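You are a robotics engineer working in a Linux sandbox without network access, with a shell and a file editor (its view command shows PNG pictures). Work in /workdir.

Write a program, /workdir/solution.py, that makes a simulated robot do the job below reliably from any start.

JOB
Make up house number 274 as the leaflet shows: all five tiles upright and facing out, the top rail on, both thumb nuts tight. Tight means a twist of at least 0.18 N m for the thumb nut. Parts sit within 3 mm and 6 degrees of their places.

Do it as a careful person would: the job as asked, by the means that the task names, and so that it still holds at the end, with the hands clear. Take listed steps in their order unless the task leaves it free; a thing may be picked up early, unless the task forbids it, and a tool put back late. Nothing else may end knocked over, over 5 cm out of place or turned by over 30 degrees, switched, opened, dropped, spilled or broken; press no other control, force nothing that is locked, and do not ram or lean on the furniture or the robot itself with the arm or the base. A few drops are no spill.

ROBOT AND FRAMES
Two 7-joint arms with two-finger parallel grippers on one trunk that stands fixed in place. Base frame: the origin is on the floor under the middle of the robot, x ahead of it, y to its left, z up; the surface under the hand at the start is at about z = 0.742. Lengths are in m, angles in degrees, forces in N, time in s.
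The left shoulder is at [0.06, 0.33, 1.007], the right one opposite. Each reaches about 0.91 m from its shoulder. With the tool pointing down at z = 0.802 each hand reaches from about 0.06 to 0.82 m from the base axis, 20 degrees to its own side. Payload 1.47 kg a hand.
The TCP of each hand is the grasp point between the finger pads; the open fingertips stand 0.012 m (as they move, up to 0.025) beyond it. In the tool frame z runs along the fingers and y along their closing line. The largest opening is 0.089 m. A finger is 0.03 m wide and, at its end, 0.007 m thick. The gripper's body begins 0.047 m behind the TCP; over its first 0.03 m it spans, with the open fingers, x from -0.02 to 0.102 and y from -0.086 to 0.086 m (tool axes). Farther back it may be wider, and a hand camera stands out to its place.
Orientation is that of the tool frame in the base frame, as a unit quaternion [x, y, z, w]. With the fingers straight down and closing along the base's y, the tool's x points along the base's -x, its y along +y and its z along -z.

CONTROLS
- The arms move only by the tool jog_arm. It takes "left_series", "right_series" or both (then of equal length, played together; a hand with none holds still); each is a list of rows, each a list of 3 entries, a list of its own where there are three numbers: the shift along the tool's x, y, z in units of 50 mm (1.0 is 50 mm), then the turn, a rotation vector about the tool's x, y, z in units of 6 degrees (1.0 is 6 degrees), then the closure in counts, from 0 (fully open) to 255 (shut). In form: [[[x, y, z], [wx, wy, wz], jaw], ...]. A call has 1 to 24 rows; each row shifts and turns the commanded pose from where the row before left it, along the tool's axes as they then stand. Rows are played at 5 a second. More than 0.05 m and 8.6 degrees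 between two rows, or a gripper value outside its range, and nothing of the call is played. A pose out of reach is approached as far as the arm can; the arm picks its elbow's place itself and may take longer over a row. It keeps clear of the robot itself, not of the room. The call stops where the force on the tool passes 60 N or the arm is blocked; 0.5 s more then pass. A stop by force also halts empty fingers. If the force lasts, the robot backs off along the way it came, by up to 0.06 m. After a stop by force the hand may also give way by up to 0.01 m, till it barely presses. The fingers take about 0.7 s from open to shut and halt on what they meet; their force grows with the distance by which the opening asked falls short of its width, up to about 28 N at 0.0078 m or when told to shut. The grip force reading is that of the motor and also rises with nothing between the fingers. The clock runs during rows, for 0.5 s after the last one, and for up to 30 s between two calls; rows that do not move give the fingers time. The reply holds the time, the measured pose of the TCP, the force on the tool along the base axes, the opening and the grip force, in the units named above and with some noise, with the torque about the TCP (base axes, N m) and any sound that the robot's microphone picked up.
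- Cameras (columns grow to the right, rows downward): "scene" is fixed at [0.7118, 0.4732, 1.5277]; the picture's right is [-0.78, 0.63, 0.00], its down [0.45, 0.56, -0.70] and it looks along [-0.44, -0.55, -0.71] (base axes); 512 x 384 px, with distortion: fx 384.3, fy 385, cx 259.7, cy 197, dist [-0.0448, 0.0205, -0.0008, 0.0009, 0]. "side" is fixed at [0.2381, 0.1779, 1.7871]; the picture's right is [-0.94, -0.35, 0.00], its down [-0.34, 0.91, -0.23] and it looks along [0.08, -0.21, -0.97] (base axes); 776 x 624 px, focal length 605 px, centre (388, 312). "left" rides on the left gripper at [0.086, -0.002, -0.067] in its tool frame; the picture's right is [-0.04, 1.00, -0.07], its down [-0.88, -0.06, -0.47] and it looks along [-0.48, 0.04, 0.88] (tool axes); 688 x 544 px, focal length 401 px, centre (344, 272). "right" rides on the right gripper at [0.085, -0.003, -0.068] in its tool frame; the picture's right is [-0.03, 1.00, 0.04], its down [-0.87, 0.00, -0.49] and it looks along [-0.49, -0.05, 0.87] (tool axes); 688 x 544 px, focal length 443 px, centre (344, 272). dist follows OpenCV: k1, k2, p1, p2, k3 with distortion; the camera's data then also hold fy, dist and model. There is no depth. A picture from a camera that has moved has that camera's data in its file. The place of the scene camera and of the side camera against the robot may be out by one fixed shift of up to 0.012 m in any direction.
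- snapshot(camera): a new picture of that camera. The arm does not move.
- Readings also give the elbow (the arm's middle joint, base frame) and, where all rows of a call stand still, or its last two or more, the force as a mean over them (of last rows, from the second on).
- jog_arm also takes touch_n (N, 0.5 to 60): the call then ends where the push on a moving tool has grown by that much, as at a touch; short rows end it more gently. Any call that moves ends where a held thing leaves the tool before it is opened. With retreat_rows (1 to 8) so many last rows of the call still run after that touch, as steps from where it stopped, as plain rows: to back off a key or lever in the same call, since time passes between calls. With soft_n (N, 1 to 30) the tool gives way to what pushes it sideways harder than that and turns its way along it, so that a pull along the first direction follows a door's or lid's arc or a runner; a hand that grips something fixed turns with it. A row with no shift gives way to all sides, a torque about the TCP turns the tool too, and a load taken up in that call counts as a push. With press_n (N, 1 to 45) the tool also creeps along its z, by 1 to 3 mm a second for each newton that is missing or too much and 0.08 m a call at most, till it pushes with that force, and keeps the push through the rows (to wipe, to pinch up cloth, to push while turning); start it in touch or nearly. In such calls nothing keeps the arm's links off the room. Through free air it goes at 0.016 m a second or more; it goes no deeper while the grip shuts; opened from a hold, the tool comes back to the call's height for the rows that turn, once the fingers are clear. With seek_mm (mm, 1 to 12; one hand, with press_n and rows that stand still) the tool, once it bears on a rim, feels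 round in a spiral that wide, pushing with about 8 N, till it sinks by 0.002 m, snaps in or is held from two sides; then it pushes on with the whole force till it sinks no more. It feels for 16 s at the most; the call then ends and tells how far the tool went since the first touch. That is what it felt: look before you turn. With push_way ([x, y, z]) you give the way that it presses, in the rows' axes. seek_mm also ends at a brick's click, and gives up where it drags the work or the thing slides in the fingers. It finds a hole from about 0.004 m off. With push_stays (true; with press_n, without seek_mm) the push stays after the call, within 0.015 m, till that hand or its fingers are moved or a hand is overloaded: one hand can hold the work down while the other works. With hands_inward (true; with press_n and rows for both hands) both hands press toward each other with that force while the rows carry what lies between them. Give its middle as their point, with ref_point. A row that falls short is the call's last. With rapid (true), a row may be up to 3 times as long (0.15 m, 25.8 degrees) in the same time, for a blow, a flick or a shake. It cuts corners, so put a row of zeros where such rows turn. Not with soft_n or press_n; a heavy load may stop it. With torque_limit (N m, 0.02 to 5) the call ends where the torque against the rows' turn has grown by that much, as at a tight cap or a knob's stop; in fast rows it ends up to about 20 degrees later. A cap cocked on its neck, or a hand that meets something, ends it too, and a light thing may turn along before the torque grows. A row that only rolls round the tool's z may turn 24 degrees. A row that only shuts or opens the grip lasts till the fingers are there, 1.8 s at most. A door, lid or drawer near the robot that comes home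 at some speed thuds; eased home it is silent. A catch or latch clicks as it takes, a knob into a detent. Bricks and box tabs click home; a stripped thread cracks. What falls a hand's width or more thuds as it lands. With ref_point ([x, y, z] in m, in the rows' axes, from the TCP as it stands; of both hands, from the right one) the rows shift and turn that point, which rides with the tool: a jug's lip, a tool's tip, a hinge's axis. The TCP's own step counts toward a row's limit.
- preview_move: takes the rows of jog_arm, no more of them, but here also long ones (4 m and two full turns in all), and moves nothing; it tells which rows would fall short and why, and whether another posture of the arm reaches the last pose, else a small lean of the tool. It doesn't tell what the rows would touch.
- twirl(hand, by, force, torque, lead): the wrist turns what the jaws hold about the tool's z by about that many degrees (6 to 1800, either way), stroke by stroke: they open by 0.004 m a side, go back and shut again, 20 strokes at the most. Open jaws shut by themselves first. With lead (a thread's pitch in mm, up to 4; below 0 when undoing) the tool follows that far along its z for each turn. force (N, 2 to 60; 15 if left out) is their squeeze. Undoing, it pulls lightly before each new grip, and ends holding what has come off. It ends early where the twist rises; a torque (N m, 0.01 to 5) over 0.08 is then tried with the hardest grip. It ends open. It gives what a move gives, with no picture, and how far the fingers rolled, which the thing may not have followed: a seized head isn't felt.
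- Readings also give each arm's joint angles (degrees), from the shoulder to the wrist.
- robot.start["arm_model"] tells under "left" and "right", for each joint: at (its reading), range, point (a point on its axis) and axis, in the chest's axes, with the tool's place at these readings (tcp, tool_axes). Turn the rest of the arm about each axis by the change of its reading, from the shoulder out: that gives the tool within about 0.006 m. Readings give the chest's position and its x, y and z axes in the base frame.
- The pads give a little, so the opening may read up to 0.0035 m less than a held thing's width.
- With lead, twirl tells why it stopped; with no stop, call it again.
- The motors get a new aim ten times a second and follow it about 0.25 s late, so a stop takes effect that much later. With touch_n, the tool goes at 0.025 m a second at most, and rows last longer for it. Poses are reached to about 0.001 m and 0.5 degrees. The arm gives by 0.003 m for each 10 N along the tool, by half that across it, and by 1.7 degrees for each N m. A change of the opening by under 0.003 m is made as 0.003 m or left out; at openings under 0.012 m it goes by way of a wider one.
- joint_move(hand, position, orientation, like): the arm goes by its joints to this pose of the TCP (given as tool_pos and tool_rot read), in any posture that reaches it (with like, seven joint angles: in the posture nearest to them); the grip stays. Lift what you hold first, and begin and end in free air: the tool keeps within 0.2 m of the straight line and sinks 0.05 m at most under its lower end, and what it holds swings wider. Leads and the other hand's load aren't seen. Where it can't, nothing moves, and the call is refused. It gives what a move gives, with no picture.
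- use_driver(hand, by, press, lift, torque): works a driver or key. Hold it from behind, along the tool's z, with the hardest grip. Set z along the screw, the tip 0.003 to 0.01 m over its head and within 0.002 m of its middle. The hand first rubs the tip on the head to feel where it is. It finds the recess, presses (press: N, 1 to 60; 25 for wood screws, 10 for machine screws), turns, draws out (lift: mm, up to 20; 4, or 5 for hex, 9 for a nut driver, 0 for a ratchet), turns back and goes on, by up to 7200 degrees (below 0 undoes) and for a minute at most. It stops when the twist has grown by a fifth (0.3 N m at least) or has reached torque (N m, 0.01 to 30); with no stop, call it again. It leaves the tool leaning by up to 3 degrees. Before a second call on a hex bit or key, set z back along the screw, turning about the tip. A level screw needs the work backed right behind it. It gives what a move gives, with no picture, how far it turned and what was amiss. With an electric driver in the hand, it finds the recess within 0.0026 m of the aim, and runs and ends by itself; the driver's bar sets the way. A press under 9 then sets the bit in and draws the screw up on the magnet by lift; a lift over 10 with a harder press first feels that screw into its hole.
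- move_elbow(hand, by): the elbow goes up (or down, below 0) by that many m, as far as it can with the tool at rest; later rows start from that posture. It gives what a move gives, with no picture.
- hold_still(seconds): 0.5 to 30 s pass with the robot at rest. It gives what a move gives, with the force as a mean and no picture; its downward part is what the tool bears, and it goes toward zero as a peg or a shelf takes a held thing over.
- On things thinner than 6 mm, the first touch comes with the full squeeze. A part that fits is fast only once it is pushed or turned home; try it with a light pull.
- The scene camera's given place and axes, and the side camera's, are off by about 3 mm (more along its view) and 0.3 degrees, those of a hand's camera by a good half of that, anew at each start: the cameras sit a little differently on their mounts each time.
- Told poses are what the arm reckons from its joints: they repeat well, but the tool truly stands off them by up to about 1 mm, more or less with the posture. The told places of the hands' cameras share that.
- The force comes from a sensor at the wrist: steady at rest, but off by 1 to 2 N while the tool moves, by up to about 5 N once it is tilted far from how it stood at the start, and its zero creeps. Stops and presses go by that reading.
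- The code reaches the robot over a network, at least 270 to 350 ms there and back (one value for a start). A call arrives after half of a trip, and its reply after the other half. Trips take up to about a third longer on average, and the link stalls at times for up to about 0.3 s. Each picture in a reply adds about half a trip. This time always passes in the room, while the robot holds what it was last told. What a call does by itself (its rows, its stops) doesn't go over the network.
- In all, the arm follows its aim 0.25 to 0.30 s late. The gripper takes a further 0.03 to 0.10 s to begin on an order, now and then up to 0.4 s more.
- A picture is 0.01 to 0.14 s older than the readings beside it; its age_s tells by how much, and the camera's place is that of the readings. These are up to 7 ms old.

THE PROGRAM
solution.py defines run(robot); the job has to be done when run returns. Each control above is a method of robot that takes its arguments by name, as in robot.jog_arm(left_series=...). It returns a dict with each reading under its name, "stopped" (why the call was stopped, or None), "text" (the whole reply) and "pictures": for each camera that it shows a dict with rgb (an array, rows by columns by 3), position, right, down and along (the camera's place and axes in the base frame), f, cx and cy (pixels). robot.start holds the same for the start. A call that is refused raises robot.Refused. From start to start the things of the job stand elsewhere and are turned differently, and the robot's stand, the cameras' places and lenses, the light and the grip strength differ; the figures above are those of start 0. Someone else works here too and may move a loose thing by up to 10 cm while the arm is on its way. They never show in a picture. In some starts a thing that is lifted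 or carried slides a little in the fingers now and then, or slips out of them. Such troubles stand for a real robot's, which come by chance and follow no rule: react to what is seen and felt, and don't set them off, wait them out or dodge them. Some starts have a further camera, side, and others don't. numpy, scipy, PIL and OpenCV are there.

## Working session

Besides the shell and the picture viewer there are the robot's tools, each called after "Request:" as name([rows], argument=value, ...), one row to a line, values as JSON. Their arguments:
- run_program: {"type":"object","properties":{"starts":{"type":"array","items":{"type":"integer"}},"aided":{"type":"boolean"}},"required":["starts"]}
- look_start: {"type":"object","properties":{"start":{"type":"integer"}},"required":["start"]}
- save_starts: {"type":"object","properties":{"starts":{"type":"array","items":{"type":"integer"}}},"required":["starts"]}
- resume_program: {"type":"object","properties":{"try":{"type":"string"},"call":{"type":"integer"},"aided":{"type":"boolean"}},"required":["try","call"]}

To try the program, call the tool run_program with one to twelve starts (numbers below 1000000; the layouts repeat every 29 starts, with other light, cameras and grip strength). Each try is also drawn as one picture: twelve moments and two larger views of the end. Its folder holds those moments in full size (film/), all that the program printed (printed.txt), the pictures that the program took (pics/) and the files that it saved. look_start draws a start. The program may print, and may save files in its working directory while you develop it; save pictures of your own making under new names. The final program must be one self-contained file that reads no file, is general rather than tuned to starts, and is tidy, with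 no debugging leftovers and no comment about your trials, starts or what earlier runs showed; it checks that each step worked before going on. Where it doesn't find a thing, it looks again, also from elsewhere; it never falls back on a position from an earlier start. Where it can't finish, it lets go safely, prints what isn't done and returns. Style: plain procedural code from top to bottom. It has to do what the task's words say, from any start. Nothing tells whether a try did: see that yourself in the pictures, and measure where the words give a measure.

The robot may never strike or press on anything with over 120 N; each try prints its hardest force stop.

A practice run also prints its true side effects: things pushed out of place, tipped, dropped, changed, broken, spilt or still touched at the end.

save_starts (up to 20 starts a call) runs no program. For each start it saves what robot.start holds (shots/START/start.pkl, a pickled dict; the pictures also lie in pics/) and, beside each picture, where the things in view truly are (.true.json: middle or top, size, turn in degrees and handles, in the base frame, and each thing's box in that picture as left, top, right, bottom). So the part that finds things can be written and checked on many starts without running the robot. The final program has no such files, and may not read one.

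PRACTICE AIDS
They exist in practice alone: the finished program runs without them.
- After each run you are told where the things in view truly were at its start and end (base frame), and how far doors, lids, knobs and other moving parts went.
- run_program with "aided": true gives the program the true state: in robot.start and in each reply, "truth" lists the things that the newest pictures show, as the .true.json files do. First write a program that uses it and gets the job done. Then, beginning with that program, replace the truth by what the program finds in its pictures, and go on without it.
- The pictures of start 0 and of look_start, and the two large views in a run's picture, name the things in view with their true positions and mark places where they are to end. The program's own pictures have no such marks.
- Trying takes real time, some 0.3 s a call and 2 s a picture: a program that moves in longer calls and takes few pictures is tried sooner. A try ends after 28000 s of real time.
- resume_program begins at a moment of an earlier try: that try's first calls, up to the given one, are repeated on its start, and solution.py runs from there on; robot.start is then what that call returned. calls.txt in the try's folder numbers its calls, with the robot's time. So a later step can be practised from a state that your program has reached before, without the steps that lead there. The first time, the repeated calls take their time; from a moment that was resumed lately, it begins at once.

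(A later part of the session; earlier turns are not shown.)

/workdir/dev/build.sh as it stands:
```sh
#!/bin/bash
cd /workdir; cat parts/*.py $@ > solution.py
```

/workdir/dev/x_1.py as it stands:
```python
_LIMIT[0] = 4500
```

```bash
cd /workdir && bash dev/build.sh dev/x_log.py dev/x_1.py && timeout 500 python3 dev/mock2.py 1 2>&1 | tail -5
```

```text
    return view(d,n,M)
  File "/workdir/dev/off.py", line 44, in view
    v=S.as_view(m['hand'],load(fs[list(M).index(n)-len(M)]),m['opening']);v['n']=n;return v
                               ~~^^^^^^^^^^^^^^^^^^^^^^^^^
IndexError: list index out of range
```

```bash
cd /workdir && cat dev/mock2.py; cat dev/off.py; ls runs | tail -25
```

```text
"logic smoke test: stubbed vision, random stops and failures"
from synth import *
from mock import Mock
import collections
cv2.setNumThreads(1)
C=collections.Counter()
for n in 'show find_again set_on_table set_aside clear_away run_down is_home set_rail set_nut set_tile'.split():
    def w(f,n=n):
        def g(*a,**k):C[n]+=1;return f(*a,**k)
        return g
    setattr(S,n,w(getattr(S,n)))
set_up=S.set_up
for a in sys.argv[1:]:
    s=int(a);rng=np.random.default_rng(s);S.set_up=set_up;synth(s%29);m=Mock(s%29,'/workdir/runs/007_start0');S.rig['robot']=m
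    j=m.jog_arm
    def jog(j=j,**k):
        r=j(**k)
        if rng.random()<(.8 if 'torque_limit' in k or k.get('touch_n')==7 else .03):r['stopped']='x'
        for h in S.HANDS:
            if k.get('press_n')==8 and h+'_series' in k:r[h+'_tool_pos']=r[h+'_tool_pos']-[0,0,.006]
        return r
    m.jog_arm=jog
    S.set_up=S.survey=S.read_tiles=S.search=S.refine=lambda *a,**k:None
    S.blackness=lambda *a:.9
    S.agreement=lambda *a:.8 if rng.random()<.9 else .1
    S.holds=lambda m:rng.random()<.985
    S.likenesses=lambda M,*a:{min(S.of_shape(S.TILE),key=lambda t:S.gap(t['pose'],M)[0])['face']:.9}
    S.torque_about=lambda h,c:rng.uniform(0,.33)*(S.rig[h]['opening']==0)
    S.patches=lambda *a,**k:[]
    S.run(m);print(dict(C),flush=True)
import sys,types,glob,pickle,os,time
sys.path.insert(0,'/workdir/dev')
from tools import *
from layouts import things
np.set_printoptions(suppress=True,linewidth=170,precision=3)
S=types.ModuleType('S')
for f in sorted(glob.glob('/workdir/parts/*.py')): exec(compile(open(f).read(),f,'exec'),S.__dict__)
def start(s):
    S.set_up(types.SimpleNamespace(start=pickle.load(open(f'/workdir/shots/{s}/start.pkl','rb'))))

def views(d,skip0=True):
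    out=[]
    for f in sorted(glob.glob(d+'/pics/*.png')):
        h=f[:-4].split('_')[-1]
        if h in S.HANDS and not(skip0 and '/000_' in f):
            v=S.as_view(h,load(f),S.OPEN);v['file']=f;out.append(v)
    return out
def draw(v,bodies,k=1,g=.7,fing=False,crop=None):
    im=(255*(v['rgb'][...,::-1]/255.)**g).astype(np.uint8);im=cv2.resize(im,None,fx=k,fy=k,interpolation=cv2.INTER_CUBIC)
    for b in list(bodies)+(S.fingers(v) if fing else []):
        l,n,_=S.edges_in_view(b,v,bodies)
        if not len(l):continue
        p=S.project(v,S.apply(S.placement(b),l));o,c=S.nearest_edges(v,p,n,3)
        for q,oo,cc in zip((p+.5)*k-.5,o,c):
            cv2.circle(im,(int(q[0]*16),int(q[1]*16)),8,(0,255,0) if abs(oo)<1 and cc>.3 else (0,0,255),-1,cv2.LINE_AA,4)
    if crop is not None:
        c=(S.project(v,crop[0])*k).astype(int);im=cv2.getRectSubPix(im,crop[1],(float(c[0]),float(c[1])))
    return im
def body(sh,x,y,yaw): return {'shape':sh,'pose':S.pose([x,y,S.world['table']],S.turn_about(S.Z,yaw))}
def trims(): return [np.r_[S.rig[h]['trim'][:3,3]*1000,np.degrees(S.rotvec(S.rig[h]['trim'][:3,:3]))].round(2) for h in S.HANDS]
def restore(d,n=None):
    "world as it was at photo n of a run; returns that view"
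    s=int(d.rstrip('/').split('start')[-1].split('_')[0]);start(s%29)
    M=pickle.load(open(d+'/meta.pkl','rb'));n=n or max(M);m=M[n]
    S.world.update(scale=m['scale'],table=m['table'],things=[dict(b,shape=getattr(S,b['shape'].replace('STAND','FRAME'))) for b in m['things']])
    for b in S.world['things']:
        if b.get('holder') is not None:b['holder']=S.world['things'][b['holder']]
    if S.world['things']:S.world['frame']=S.world['things'][0]
    for h in S.HANDS:S.rig[h].update(trim=m['trims'][h],mount=m['mounts'][h])
    return view(d,n,M)
def view(d,n,M=None):
    M=M or pickle.load(open(d+'/meta.pkl','rb'));m=M[n]
    fs=sorted(glob.glob(d+'/pics/*t.png'),key=lambda f:int(os.path.basename(f).split('_')[0]))
    v=S.as_view(m['hand'],load(fs[list(M).index(n)-len(M)]),m['opening']);v['n']=n;return v
def allviews(d):
    M=pickle.load(open(d+'/meta.pkl','rb'));return [view(d,n,M) for n in M]
033_start434
034_start0
034_start11
034_start21
034_start28
035_start421
035_start427
035_start466
035_start469
035_start476
035_start483
035_start488
035_start492
036_start1001
036_start1002
036_start1003
036_start1004
036_start1005
036_start1006
036_start1007
036_start1008
036_start1009
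036_start1010
036_start1011
036_start1012
```

```bash
cd /workdir && cat dev/synth.py dev/mock.py; ls runs/035_start421 runs/035_start421/pics | head -20
```

```text
from off import *
FAR={12:None,18:'011_start47',19:'011_start48',21:'011_start50',28:'010_start28'}
def synth(s,rng=None):
    "world from the truth files; with rng the tiles are shuffled and turned"
    T=things(s) if s>10 else [t for f in glob.glob(f'shots/{s}/pics/*.true.json') for t in json.load(open(f))['things']]
    T=list({(t['name'],tuple(t['centre'])):t for t in T}.values())
    get=lambda k:[t for t in T if k in t['name']]
    c='dev/cache/w%d.pkl'%s
    runs=[d for d in sorted(glob.glob('runs/*start*')) if int(d.split('start')[-1].split('_')[0])%29==s and os.path.exists(d+'/meta.pkl') and '<survey [' in open(d+'/log.txt').read()]
    if runs:
        M=pickle.load(open(runs[-1]+'/meta.pkl','rb'));restore(runs[-1],min(n for n in M if len(M[n]['things'])>14))
        if len(S.of_shape(S.FRAME))>1:del S.world['things'][1]
    else:
        if not get('frame') or len(get('holder'))<2 or not get('rail'):return False
        start(s);f=get('frame')[0];k=f['size'][0]/.316;z=f['foot_top_z'][0]-.012*k;S.world.update(scale=k,table=z)
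        B=lambda sh,t:dict(shape=sh,pose=S.facing_robot(body(sh,*t['centre'][:2],t['yaw'])['pose']))
        W=S.world['things'];S.world['frame']=B(S.FRAME,f);W+=[S.world['frame']]
        for t in get('leaflet'):
            P=B(S.EASEL,t)['pose']@S.pose([0,-.075,.005],S.turn_about(S.X,-30));W+=[dict(shape=S.EASEL,scale=t['size'][0]/.42,pose=P)]
        W+=[B(S.HOLDER,t) for t in get('holder')[:2]]
        W+=[dict(shape=S.TILE,pose=S.on_part(h,x,0,47),holder=h) for h in S.of_shape(S.HOLDER) for x in S.SLOTS]
        W+=[B(S.RAIL,get('rail')[0])]+[B(S.NUT,t) for t in get('thumb nut')[:2]]
    rng=rng or np.random.default_rng(s)
    for t,f in zip(S.of_shape(S.TILE),rng.permutation(['sprig','sprig','2','7','4','1','5','9'])):
        t['face']=str(f)
        if rng.random()<.5:t['pose']=S.half_turned(t['pose'])
    return True
if __name__=='__main__':
  for s in range(29):
    if not synth(s):print(s,'--');continue
    F=S.world['frame'];r=S.of_shape(S.RAIL)[0];g=S.on_part(F,0,0,101)
    for x in S.BAYS:S.world['things'].append(dict(shape=S.TILE,pose=S.on_part(F,x,0,64)))
    o=[]
    for place in (r['pose'],g):
      best=[]
      for h in S.HANDS:
        for off in (0,-25,25,-50,50):
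          for lean in range(-60,61,20):
            for cant in range(-18,19,3):
                w=S.grip(2.5+22*abs(np.sin(np.radians(cant))),0,lean,20,9,(off/25)**2,cant);w['hold']=S.pose([off/1000,0,0])@w['hold']
                best.append((w['cost'],h,off,lean,cant,w))
      b=(np.inf,)
      for c,h,off,lean,cant,w in sorted(best,key=lambda o:o[0]):
        if c<b[0]:
            c+=S.easiest(h,r,w,S.alike(r,place),w['opening'])[0];b=min(b,(round(c,1),h,off,lean,cant))
      o.append(tuple(map(str,b)))
    print(s,F['pose'][:2,3],round(S.heading(F['pose'][:,0])),(S.inverse(F['pose'])@r['pose'])[:2,3],*[' '.join(x)+' |' for x in o])
"""Kinematic stand-in for the robot: no physics; snapshots replay saved pictures."""
import sys,pickle,glob,types,time,os
sys.path.insert(0,'/workdir/dev')
from tools import *
from scipy.spatial.transform import Rotation as Ro
class Mock:
    class Refused(Exception):pass
    def __init__(s,n,d):
        s.start=pickle.load(open(f'/workdir/shots/{n}/start.pkl','rb'));s.r={k:v for k,v in s.start.items() if k!='pictures'}
        s.pics={h:[f for f in sorted(glob.glob(f'{d}/pics/*_{h}.png')) if '/000_' not in f] for h in('left','right')};s.k=0
    def jog_arm(s,left_series=None,right_series=None,**o):
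        s.r=dict(s.r,stopped=None,text='')
        for h,rows in(('left',left_series),('right',right_series)):
            if not rows:continue
            assert len(rows)<=24
            p=np.array(s.r[h+'_tool_pos']);R=Ro.from_quat(s.r[h+'_tool_rot'])
            for a,b,c in rows:
                k=3 if o.get('rapid') else 1
                assert np.linalg.norm(a)<=k and np.linalg.norm(b)*6<=8.6*k,(a,b)
                p=p+R.apply(np.array(a)*.05);R=R*Ro.from_rotvec(np.radians(np.array(b)*6))
            s.r.update({h+'_tool_pos':p,h+'_tool_rot':R.as_quat(),h+'_grip_width':.0889*(1-c/255),h+'_joint angles':[0]*7,'time_s':s.r['time_s']+.2*len(rows)+.8})
        return s.r
    def move_elbow(s,**o):return s.r
    def preview_move(s,**o):return dict(text='every row is in reach')
    def snapshot(s,camera):
        s.k+=1;return dict(pictures={camera:load(s.pics[camera][s.k%len(s.pics[camera])])},text='')
if __name__=='__main__':
    os.makedirs('/tmp/mock',exist_ok=True);os.chdir('/tmp/mock');G={}
    exec(compile(open('/workdir/solution.py').read(),'solution.py','exec'),G)
    G['run'](Mock(int(sys.argv[1]),f'/workdir/runs/007_start{sys.argv[1]}'))
runs/035_start421:
calls.txt
film
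film.png
log.txt
meta.pkl
pics
printed.txt
solution.py

runs/035_start421/pics:
000_left.json
000_left.png
000_right.json
000_right.png
000_scene.json
000_scene.png
000_side.json
000_side.png
009_right.json
```

```bash
cd /workdir && sed -i "s#/workdir/runs/007_start0#/workdir/runs/035_start421#" dev/mock2.py && timeout 550 python3 dev/mock2.py 5 2>&1 | tail -5
```

```text
Done: the five tiles and the rail are in place, and both nuts are tight.
{'set_tile': 5, 'is_home': 8, 'find_again': 2, 'set_rail': 1, 'set_nut': 3, 'show': 1, 'run_down': 3, 'clear_away': 1}
```

```bash
cd /workdir && tail -3 solution.py && wc -l solution.py && ls runs | tail -3
```

```text
    if _name in globals(): _wrap(_name)
cv2.setNumThreads(1)
_LIMIT[0] = 4500
1950 solution.py
036_start1010
036_start1011
036_start1012
```

Request:
run_program(starts=[1012,1007,1008])

```text
start 1012: the program ran to its end; ended at 1034 s after 422 calls; force stops 0; side effects: none; picture: runs/038_start1012/film.png
truly, at the start (base frame, m): sprig tile middle [0.342, 0.1, 0.787], turned -39.0 degrees; number two tile middle [0.396, 0.056, 0.787], turned -39.0 degrees; number seven tile middle [0.603, -0.154, 0.787], turned 141.0 degrees; number four tile middle [0.504, -0.03, 0.787], turned 141.0 degrees; sprig tile middle [0.657, -0.197, 0.787], turned 141.0 degrees; top rail middle [0.712, -0.113, 0.76], turned -35.0 degrees; thumb nut middle [0.509, 0.231, 0.748], turned -178.0 degrees; thumb nut middle [0.627, 0.044, 0.748], turned -173.0 degrees; number one tile middle [0.549, -0.11, 0.787], turned -39.0 degrees; number nine tile middle [0.45, 0.013, 0.787], turned -39.0 degrees; slotted holder middle [0.423, 0.035, 0.752], turned -39.0 degrees; slotted holder middle [0.63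, -0.176, 0.752], turned -39.0 degrees; number five tile middle [0.711, -0.241, 0.787], turned -39.0 degrees; leaflet middle [0.756, 0.282, 0.871], turned -48.0 degrees; sign frame middle [0.692, 0.063, 0.806], turned -41.0 degrees
truly, at the end (base frame, m): sprig tile middle [0.611, 0.135, 0.803], turned -41.0 degrees; number two tile middle [0.651, 0.099, 0.803], turned -41.0 degrees; number seven tile middle [0.691, 0.064, 0.803], turned -41.0 degrees; number four tile middle [0.732, 0.029, 0.803], turned -41.0 degrees; sprig tile middle [0.772, -0.007, 0.803], turned -41.0 degrees; top rail middle [0.691, 0.063, 0.856], turned -41.0 degrees; thumb nut middle [0.583, 0.158, 0.856], turned 107.0 degrees; thumb nut middle [0.8, -0.032, 0.856], turned 126.0 degrees
Done: the five tiles and the rail are in place, and both nuts are tight.

start 1007: the program ran to its end; ended at 1352 s after 636 calls; force stops 0; side effects: none; picture: runs/038_start1007/film.png
truly, at the start (base frame, m): sprig tile middle [0.428, 0.072, 0.787], turned 144.0 degrees; number two tile middle [0.728, -0.224, 0.787], turned -39.0 degrees; number seven tile middle [0.368, 0.116, 0.787], turned 145.0 degrees; number four tile middle [0.671, -0.178, 0.787], turned 140.0 degrees; sprig tile middle [0.547, -0.016, 0.787], turned 145.0 degrees; top rail middle [0.58, 0.091, 0.758], turned -36.0 degrees; thumb nut middle [0.567, 0.399, 0.746], turned 50.0 degrees; thumb nut middle [0.751, -0.056, 0.746], turned -120.0 degrees; number nine tile middle [0.487, 0.028, 0.787], turned -36.0 degrees; slotted holder middle [0.458, 0.05, 0.75], turned -36.0 degrees; sign frame middle [0.72, 0.096, 0.808], turned -46.0 degrees
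truly, at the end (base frame, m): sprig tile middle [0.64, 0.18, 0.805], turned -46.0 degrees; number two tile middle [0.68, 0.138, 0.805], turned -46.0 degrees; number seven tile middle [0.72, 0.096, 0.805], turned -46.0 degrees; number four tile middle [0.76, 0.055, 0.805], turned -46.0 degrees; sprig tile middle [0.8, 0.013, 0.805], turned -46.0 degrees; top rail middle [0.72, 0.095, 0.861], turned -46.0 degrees; thumb nut middle [0.612, 0.207, 0.861], turned -141.0 degrees; thumb nut middle [0.827, -0.014, 0.861], turned 169.0 degrees
truly, parts that move: door lever turns from 0 (shut) to 40 (open) degrees: -0 at the start, -0 to -0 on the way, -0 at the end
Done: the five tiles and the rail are in place, and both nuts are tight.

start 1008: the program ran to its end; ended at 854 s after 338 calls; force stops 0; side effects: none; picture: runs/038_start1008/film.png
truly, at the start (base frame, m): sprig tile middle [0.472, 0.243, 0.799], turned 75.0 degrees; number two tile middle [0.431, 0.094, 0.799], turned 75.0 degrees; number seven tile middle [0.428, -0.133, 0.799], turned 81.0 degrees; number four tile middle [0.492, 0.318, 0.799], turned 75.0 degrees; sprig tile middle [0.417, -0.209, 0.799], turned 81.0 degrees; top rail middle [0.531, -0.034, 0.768], turned 80.0 degrees; thumb nut middle [0.743, 0.204, 0.755], turned 164.0 degrees; thumb nut middle [0.57, -0.242, 0.755], turned 127.0 degrees; number nine tile middle [0.451, 0.169, 0.799], turned -105.0 degrees; number five tile middle [0.406, -0.286, 0.799], turned -99.0 degrees; number one tile middle [0.44, -0.056, 0.799], turned -99.0 degrees; slotted holder middle [0.462, 0.206, 0.759], turned -105.0 degrees; slotted holder middle [0.423, -0.171, 0.759], turned -99.0 degrees; sign frame middle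 [0.65, -0.039, 0.82], turned -97.0 degrees
truly, at the end (base frame, m): sprig tile middle [0.664, 0.081, 0.817], turned -97.0 degrees; number two tile middle [0.656, 0.021, 0.817], turned -97.0 degrees; number seven tile middle [0.65, -0.039, 0.817], turned -96.0 degrees; number four tile middle [0.642, -0.098, 0.817], turned -97.0 degrees; sprig tile middle [0.635, -0.159, 0.817], turned -97.0 degrees; top rail middle [0.65, -0.039, 0.876], turned 83.0 degrees; thumb nut middle [0.668, 0.121, 0.876], turned -29.0 degrees; thumb nut middle [0.631, -0.199, 0.876], turned 115.0 degrees; corner piece middle [0.382, -0.593, 0.754], turned -135.0 degrees; number five tile middle [0.406, -0.286, 0.799], turned -98.0 degrees
Done: the five tiles and the rail are in place, and both nuts are tight.
```

```bash
cd /workdir; cat dev/f.sh dev/mkresume.py; for s in 1012 1007 1008; do echo == $s; grep -n -E "^ *[<>](fit_nut|run_down|plan_strokes|tighten|set_nut|is_home|find_again)" runs/038_start$s/log.txt | sed -n '/fit_nut/,$p' | cut -c1-260 | grep -v ">tighten"; done
```

```text
f(){ awk "/#$2 /{f=1} f{print} /#$3 /{exit}" runs/$1/log.txt | grep -v "travel\|>line_up\|<line_up\|>sink\|>see_in\|>still\|>likeliest\|look_at\|>find_[hrn]" | sed -E 's/jog_arm \{[a-z_]*=//; s/torque_limit=0.27/TL/; s/rapid=True/R/; s/the commanded pose.*//; s/^ +//; s/ q \[[^]]*\]//; s/ \(\w+ hand\)//' | cut -c1-${4:-180}; }
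from off import *
import base64,zlib
d=glob.glob('runs/'+sys.argv[1]+'*')[0];n=int(sys.argv[2])
M=pickle.load(open(d+'/meta.pkl','rb'));m=M[n];restore(d,n)
def L(x):
    if isinstance(x,np.ndarray):return {'__a':x.tolist()}
    if isinstance(x,np.generic):return x.item()
    if isinstance(x,dict):return {k:L(v) for k,v in x.items()}
    if isinstance(x,(list,tuple)):return [L(v) for v in x]
    return x
arms={h:{k:S.rig[h][k] for k in('shoulder','upper','fore','offset','length','mount','trim')} for h in S.HANDS}
open('dev/x_state.py','w').write('''
def resume_up(robot):
    import json
    m, arms = json.loads(%r, object_hook=lambda d: np.array(d["__a"]) if "__a" in d else d)
    rig.update(robot=robot, readings=robot.start)
    world.update(scale=m["scale"], table=m["table"], things=[dict(b, shape=globals()[b["shape"]]) for b in m["things"]])
    for b in world["things"]:
        if b.get("holder") is not None: b["holder"] = world["things"][b["holder"]]
    world["frame"] = world["things"][0]
    for h in HANDS:
        rig[h] = dict(arms[h], aim=tool(h), opening=m["asked"][h], held=None if m["held"][h] is None else world["things"][m["held"][h]])
'''%json.dumps(L([m,arms])))
== 1012
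527:>fit_nut 0   [t482 r383]
553:  >set_nut NUT<509.6 231.1 777.2 y0.9 t0.0@43> fit0.81 {hold=<0.0 0.0 26.8 y0.0 t0.0@0> width=0.024 opening=0.036 pinch=[0.0, 0.0, 0.0188] steady=True cost=14 hand=left index=6 start=<510.2 229.7 742.4 y0.9 t0.0@43> goal=<584.2 156.7 849.8 y-41.3 t0.0@157>
583:  <set_nut <585.2 156.7 857.7 y-41.4 t0.0@157> NUT<584.7 157.0 856.5 y-101.6 t0.2@174> fit0.80
587: >run_down NUT<585.2 156.7 857.7 y-41.4 t0.0@157> fit0.80 <584.2 156.7 849.8 y-41.3 t0.0@157>   [t528 r420]
588:  >plan_strokes NUT<585.2 156.7 857.7 y-41.4 t0.0@157> fit0.80 0.005822   [t528 r420]
589:  <plan_strokes {hold=<0.0 0.0 26.8 y0.0 t0.0@0> width=0.024 opening=0.036 pinch=[0.0, 0.0, 0.0188] steady=True cost=5 hand=left start=<585.2 156.7 857.7 y63.6 t0.0@157> angle=180} NUT<585.2 156.7 857.7 y-41.4 t0.0@157> fit0.80
650:  <tighten 0.3149
653: <run_down 0.3149 NUT<584.8 158.2 849.8 y63.6 t0.0@157> fit0.82
654: >is_home NUT<584.8 158.2 849.8 y63.6 t0.0@157> fit0.82 <584.2 156.7 849.8 y-41.3 t0.0@157>   [t657 r553]
662: <is_home True NUT<584.8 158.2 849.8 y63.6 t0.0@157> fit0.85
663:<fit_nut None
664:>fit_nut 1   [t667 r558]
694:  >set_nut NUT<627.1 44.3 777.1 y72.9 t0.2@81> fit0.72 {hold=<-5.2 0.0 30.6 y0.0 t40.0@0> width=0.024 opening=0.036 pinch=[-0.0106, 0.0, 0.0207] steady=True cost=17.03 hand=right index=15 start=<627.5 43.4 742.4 y72.9 t0.0@30> goal=<801.1 -33.9 850.2 y48.6
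724:  <set_nut <799.1 -33.0 857.9 y48.5 t0.0@157> NUT<799.1 -32.6 854.6 y-11.4 t0.2@5> fit0.67
728: >run_down NUT<799.1 -33.0 857.9 y48.5 t0.0@157> fit0.67 <801.1 -33.9 850.2 y-41.4 t0.0@157>   [t724 r614]
729:  >plan_strokes NUT<799.1 -33.0 857.9 y48.5 t0.0@157> fit0.67 0.005737   [t724 r614]
730:  <plan_strokes {hold=<-5.2 0.0 30.6 y0.0 t40.0@0> width=0.024 opening=0.036 pinch=[-0.0106, 0.0, 0.0207] steady=True cost=14.83 hand=right start=<799.1 -33.0 857.9 y63.5 t0.0@157> angle=90} NUT<799.1 -33.0 857.9 y48.5 t0.0@157> fit0.67
812:  <tighten 0.01839
857:  <tighten 0.3633
860: <run_down 0.3633 NUT<800.2 -31.7 850.2 y63.5 t0.0@157> fit0.67
861: >is_home NUT<800.2 -31.7 850.2 y63.5 t0.0@157> fit0.67 <801.1 -33.9 850.2 y-41.4 t0.0@157>   [t1018 r944]
869: <is_home True NUT<800.2 -31.7 850.2 y63.5 t0.0@157> fit0.85
870:<fit_nut None
== 1007
683:>fit_nut 0   [t632 r490]
709:  >set_nut NUT<566.8 398.9 773.7 y0.6 t0.0@161> fit0.81 {hold=<0.0 0.0 26.9 y0.0 t0.0@0> width=0.02564 opening=0.03764 pinch=[0.0, 0.0, 0.0189] steady=True cost=14 hand=left index=6 start=<566.6 398.9 738.8 y0.6 t0.0@161> goal=<612.2 206.6 853.7 y-45.8 t0.
739:  <set_nut <612.1 205.4 862.1 y-45.8 t0.0@-113> NUT<610.7 206.3 861.1 y-106.4 t0.7@110> fit0.79
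743: >run_down NUT<612.1 205.4 862.1 y-45.8 t0.0@-113> fit0.79 <612.2 206.6 853.7 y-45.8 t0.0@-113>   [t692 r553]
744:  >plan_strokes NUT<612.1 205.4 862.1 y-45.8 t0.0@-113> fit0.79 0.006423   [t692 r553]
745:  <plan_strokes {hold=<0.0 0.0 26.9 y0.0 t0.0@0> width=0.02564 opening=0.03764 pinch=[0.0, 0.0, 0.0189] steady=True cost=5 hand=left start=<612.1 205.4 862.1 y74.2 t0.0@-113> angle=180} NUT<612.1 205.4 862.1 y-45.8 t0.0@-113> fit0.79
811:  <tighten 0.3001
814: <run_down 0.3001 NUT<612.5 208.0 853.7 y74.2 t0.0@-113> fit0.83
815: >is_home NUT<612.5 208.0 853.7 y74.2 t0.0@-113> fit0.83 <612.2 206.6 853.7 y-45.8 t0.0@-113>   [t827 r680]
823: <is_home True NUT<612.5 208.0 853.7 y74.2 t0.0@-113> fit0.87
824:<fit_nut None
825:>fit_nut 1   [t836 r686]
855:  >set_nut NUT<751.4 -54.6 773.7 y-30.1 t0.0@-60> fit0.79 {hold=<-8.2 0.0 29.5 y0.0 t50.0@0> width=0.02564 opening=0.03764 pinch=[-0.0112, 0.0, 0.0201] steady=True cost=18.92 hand=right index=17 start=<750.7 -55.4 738.8 y-30.1 t0.0@-60> goal=<826.7 -15.0 8
886:  <set_nut <827.4 -14.2 862.1 y59.3 t0.0@-113> NUT<828.0 -12.4 860.4 y-1.2 t0.6@75> fit0.66
890: >run_down NUT<827.4 -14.2 862.1 y59.3 t0.0@-113> fit0.66 <826.7 -15.0 853.8 y-45.8 t0.0@-113>   [t911 r761]
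891:  >plan_strokes NUT<827.4 -14.2 862.1 y59.3 t0.0@-113> fit0.66 0.006354   [t911 r761]
892:  <plan_strokes {hold=<-8.2 0.0 29.5 y0.0 t50.0@0> width=0.02564 opening=0.03764 pinch=[-0.0112, 0.0, 0.0201] steady=True cost=19.91 hand=right start=<827.4 -14.2 862.1 y59.3 t0.0@-113> angle=60} NUT<827.4 -14.2 862.1 y59.3 t0.0@-113> fit0.66
974:  <tighten 0.003974
1018:  <tighten 0.05505
1089:  <tighten 0.01134
1133:  <tighten 0.001766
1161:  <tighten 0.412
1164: <run_down 0.412 NUT<826.6 -13.2 853.8 y59.3 t0.0@-113> fit0.77
1165: >is_home NUT<826.6 -13.2 853.8 y59.3 t0.0@-113> fit0.77 <826.7 -15.0 853.8 y-45.8 t0.0@-113>   [t1338 r1276]
1173: <is_home True NUT<826.6 -13.2 853.8 y59.3 t0.0@-113> fit0.77
1174:<fit_nut None
== 1008
482:>fit_nut 0   [t467 r362]
512:  >set_nut NUT<742.8 204.3 784.0 y1.5 t0.0@34> fit0.78 {hold=<-0.5 0.0 29.2 y0.0 t10.0@0> width=0.02682 opening=0.03882 pinch=[-0.0031, 0.0, 0.021] steady=True cost=14.13 hand=left index=8 start=<742.4 203.8 748.0 y1.5 t0.0@34> goal=<668.0 120.7 868.2 y8.4
541:  <set_nut <669.1 120.8 876.8 y8.1 t0.0@-175> NUT<668.1 120.9 874.9 y-51.9 t0.3@7> fit0.73
545: >run_down NUT<669.1 120.8 876.8 y8.1 t0.0@-175> fit0.73 <668.0 120.7 868.2 y83.4 t0.0@-175>   [t520 r409]
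546:  >plan_strokes NUT<669.1 120.8 876.8 y8.1 t0.0@-175> fit0.73 0.006632   [t520 r409]
547:  <plan_strokes {hold=<0.0 0.0 27.0 y0.0 t0.0@0> width=0.02682 opening=0.03882 pinch=[0.0, 0.0, 0.019] steady=True cost=5.054 hand=left start=<669.1 120.8 876.8 y68.1 t0.0@-175> angle=180} NUT<669.1 120.8 876.8 y8.1 t0.0@-175> fit0.73
604:  <tighten 0.33
607: <run_down 0.33 NUT<668.7 122.5 868.2 y68.1 t0.0@-175> fit0.70
608: >is_home NUT<668.7 122.5 868.2 y68.1 t0.0@-175> fit0.70 <668.0 120.7 868.2 y83.4 t0.0@-175>   [t642 r516]
616: <is_home True NUT<668.7 122.5 868.2 y68.1 t0.0@-175> fit0.83
617:<fit_nut None
618:>fit_nut 1   [t652 r522]
649:  >set_nut NUT<570.4 -243.3 783.5 y-104.9 t0.0@-76> fit0.77 {hold=<0.0 0.0 27.0 y0.0 t0.0@0> width=0.02682 opening=0.03882 pinch=[0.0, 0.0, 0.019] steady=True cost=14.17 hand=right index=7 start=<569.9 -242.4 748.0 y-104.9 t0.0@-76> goal=<630.3 -198.6 868.
680:  <set_nut <631.4 -198.7 877.1 y83.3 t0.0@-175> NUT<630.7 -199.8 874.0 y22.3 t1.3@-38> fit0.76
684: >run_down NUT<631.4 -198.7 877.1 y83.3 t0.0@-175> fit0.76 <630.3 -198.6 868.1 y83.1 t0.0@-175>   [t722 r596]
685:  >plan_strokes NUT<631.4 -198.7 877.1 y83.3 t0.0@-175> fit0.76 0.007029   [t722 r596]
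686:  <plan_strokes {hold=<0.0 0.0 27.0 y0.0 t0.0@0> width=0.02682 opening=0.03882 pinch=[0.0, 0.0, 0.019] steady=True cost=5 hand=right start=<631.4 -198.7 877.1 y98.3 t0.0@-175> angle=180} NUT<631.4 -198.7 877.1 y83.3 t0.0@-175> fit0.76
745:  <tighten 0.3225
748: <run_down 0.3225 NUT<631.0 -198.3 868.1 y98.3 t0.0@-175> fit0.68
749: >is_home NUT<631.0 -198.3 868.1 y98.3 t0.0@-175> fit0.68 <630.3 -198.6 868.1 y83.1 t0.0@-175>   [t841 r718]
756: <is_home True NUT<631.0 -198.3 868.1 y98.3 t0.0@-175> fit0.74
757:<fit_nut None
```

```bash
cd /workdir && awk 'NR>=314 {printf "%s:%.1f%s ", $1, $2-p, ($4=="snapshot"?"S":"")} {p=$2}' runs/036_start1012/calls.txt | sed -E 's/[0-9]+[1-9]:([0-9.S]+)/\1/g' | fold -w 220
```

```text
1.3 1.2 1.3 3.5 1.5 2.9 320:1.4 1.2 1.1 1.1 1.2 1.1 1.1 1.2 1.2 1.0 330:1.1 1.1 1.1 1.2 1.1 1.1 1.2 1.1 1.2 1.2 340:1.2 1.1 1.5 2.3 3.8 1.4 2.8 1.5 1.1 1.1 350:1.1 1.2 1.2 1.0 1.1 1.2 1.1 1.1 1.2 1.0 360:1.1 1.1 1.2 1.1 
1.1 1.1 1.5 2.1 3.3 1.4 370:3.3 2.3 2.0 1.0 1.2 1.1 1.1 1.1 1.1 1.2 380:1.2 1.1 1.1 1.2 1.2 1.1 1.1 1.1 1.2 1.1 390:1.1 1.1 1.1 1.1 2.3 2.2 3.2 1.6 2.7 1.6 400:1.1 1.2 1.1 1.1 1.1 1.2 1.2 1.1 1.2 1.1 410:1.2 1.2 1.1 1.1 
2.0 1.1 1.1 1.2 1.1 1.1 420:1.1 1.2 2.3 2.3 3.2 1.5 2.6 1.6 1.1 1.1 430:1.1 1.1 1.1 1.1 1.2 1.2 1.1 1.1 1.2 1.1 440:1.1 1.9 1.1 1.2 1.1 1.1 1.1 1.2 2.2 2.3 450:3.4 1.5 2.7 1.5 1.1 1.1 1.1 1.1 1.2 1.1 460:1.2 1.8 1.2 1.1 
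1.2 1.1 1.1 1.2 1.3 1.1 470:1.2 1.1 1.3 1.2 2.3 1.2 1.7 5.2 0.4S 3.3 480:0.3S 3.8 0.4S 3.3 2.0 0.4S 3.1 4.4 1.5 0.5S 490:3.3 0.4S 3.5 0.4S 3.4 1.5 0.4S 10.5 5.8 0.5S 500:3.9 0.4S 2.9 2.1 0.4S 2.1 0.3S 2.7 0.4S 1.3 510:4.
1 1.5 2.5 1.5 1.1 1.2 1.1 1.1 1.2 1.3 520:1.1 1.2 1.2 1.1 1.1 1.1 1.1 1.2 1.2 1.2 530:1.0 1.2 1.1 1.2 1.5 2.2 3.3 1.5 2.4 1.5 540:1.1 1.2 1.1 1.2 1.1 1.1 1.2 1.3 1.1 1.1 550:1.2 1.2 1.1 1.1 1.2 1.5 1.8 3.8 1.5 2.7 560:1.
5 1.1 1.1 1.1 1.1 1.1 1.3 1.2 1.1 1.1 570:1.2 1.3 1.2 1.1 1.1 1.1 1.1 1.2 1.1 1.1 580:1.3 1.2 1.5 2.2 4.1 1.4 2.9 1.5 1.2 1.2 590:1.1 1.1 1.1 1.0 1.1 1.3 1.1 1.1 1.0 1.2 600:1.2 1.1 1.1 1.2 1.1 1.2 1.0 1.2 1.1 1.1 610:1.
1 1.0 1.6 2.3 3.9 1.5 2.7 1.5 1.2 1.1 620:1.1 1.2 1.1 1.1 1.2 1.1 1.1 1.3 1.1 1.2 630:1.1 1.1 1.3 1.1 1.0 1.2 1.2 1.1 1.5 2.2 640:4.1 1.5 2.6 1.5 1.2 1.2 1.0 1.2 1.1 1.1 650:1.1 1.1 1.1 1.2 1.1 1.3 1.2 1.2 1.1 1.1 660:1.
2 1.1 1.1 1.2 1.1 1.5 1.4 1.8 5.2 0.4S 670:3.3 0.3S 3.8 0.5S 3.4 1.9 0.4S 3.2 4.3 1.9 680:0.3S 3.3 0.4S 3.5 0.5S 3.3 0.4S 10.3 5.7 0.4S 690:4.0 1.7 0.4S 3.3 0.4S 2.3 0.3S 2.6 0.4S 1.4 700:1.1 1.1 3.5 1.6 3.5 2.6 1.9 1.1 
1.1 1.2 710:1.1 1.2 1.1 1.2 1.2 1.1 1.1 1.1 1.1 1.2 720:1.1 1.1 1.1 1.1 1.1 1.1 1.1 2.3 2.1 3.0 730:1.5 2.3 1.6 1.1 1.2 1.2 1.2 1.2 1.1 1.1 740:1.1 1.1 1.1 1.1 1.1 1.2 1.1 1.1 1.1 1.0 750:1.2 1.1 1.2 1.1 1.2 1.5 2.3 3.4 
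1.5 2.7 760:1.7 1.2 1.1 1.1 1.0 1.1 1.1 1.1 1.1 1.1 770:1.2 1.0 1.1 1.2 1.1 1.1 1.1 1.1 1.1 1.0 780:1.2 1.2 1.7 2.1 4.2 1.5 3.3 2.3 1.9 1.1 790:1.1 1.2 1.2 1.2 1.1 1.1 1.2 1.1 1.2 1.1 800:1.0 1.1 1.1 1.1 1.2 1.1 1.2 1.2 
1.0 2.3 810:2.5 3.7 1.5 2.5 1.5 1.1 1.2 1.1 1.1 1.2 820:1.1 1.9 1.1 1.1 1.1 1.2 1.2 1.1 1.1 1.2 830:1.1 1.2 1.1 1.0 1.2 1.3 1.1 1.2 2.3 2.4 840:3.5 1.6 2.4 1.6 1.2 1.1 1.1 1.1 1.2 1.1 850:1.2 1.0 1.1 1.1 1.1 1.1 1.1 1.1 
1.1 1.1 860:1.2 1.1 1.1 1.0 1.1 1.1 1.5 1.3 1.7 5.1 870:0.4S 3.4 0.3S 3.7 0.4S 3.3 1.7 0.4S 3.2 4.3 880:0.5S 3.5 0.4S 3.5 0.5S 3.3 1.6 0.5S 10.1 5.9 890:0.4S 4.0 0.4S 3.0 2.0 0.4S 2.1 0.4S 2.7 0.3S 900:1.3 1.1 3.7 1.9 2.
8 2.3 1.1 1.2 1.8 1.1 910:1.1 1.1 1.1 1.1 1.3 1.1 1.1 1.2 1.1 1.3 920:1.1 1.0 1.2 1.1 1.1 1.1 1.1 2.8 2.3 3.2 930:1.6 2.7 1.7 1.1 1.1 1.1 1.1 1.1 1.1 1.1 940:1.1 1.1 1.2 1.2 1.1 1.1 1.1 1.2 1.1 1.1 950:1.1 1.2 1.9 2.3 2.
9 4.0 2.4 2.7 1.7 1.1 960:1.1 1.1 1.1 1.2 1.1 1.2 1.1 1.1 1.2 1.1 970:1.1 1.1 1.0 1.1 1.2 1.1 1.1 1.1 1.1 1.2 980:1.1 1.4 2.3 2.6 1.6 2.3 1.7 1.1 1.1 1.2 990:1.1 1.1 1.2 1.5 1.4 1.8 5.8 2.0 0.4S 5.5 1000:1.9 
```

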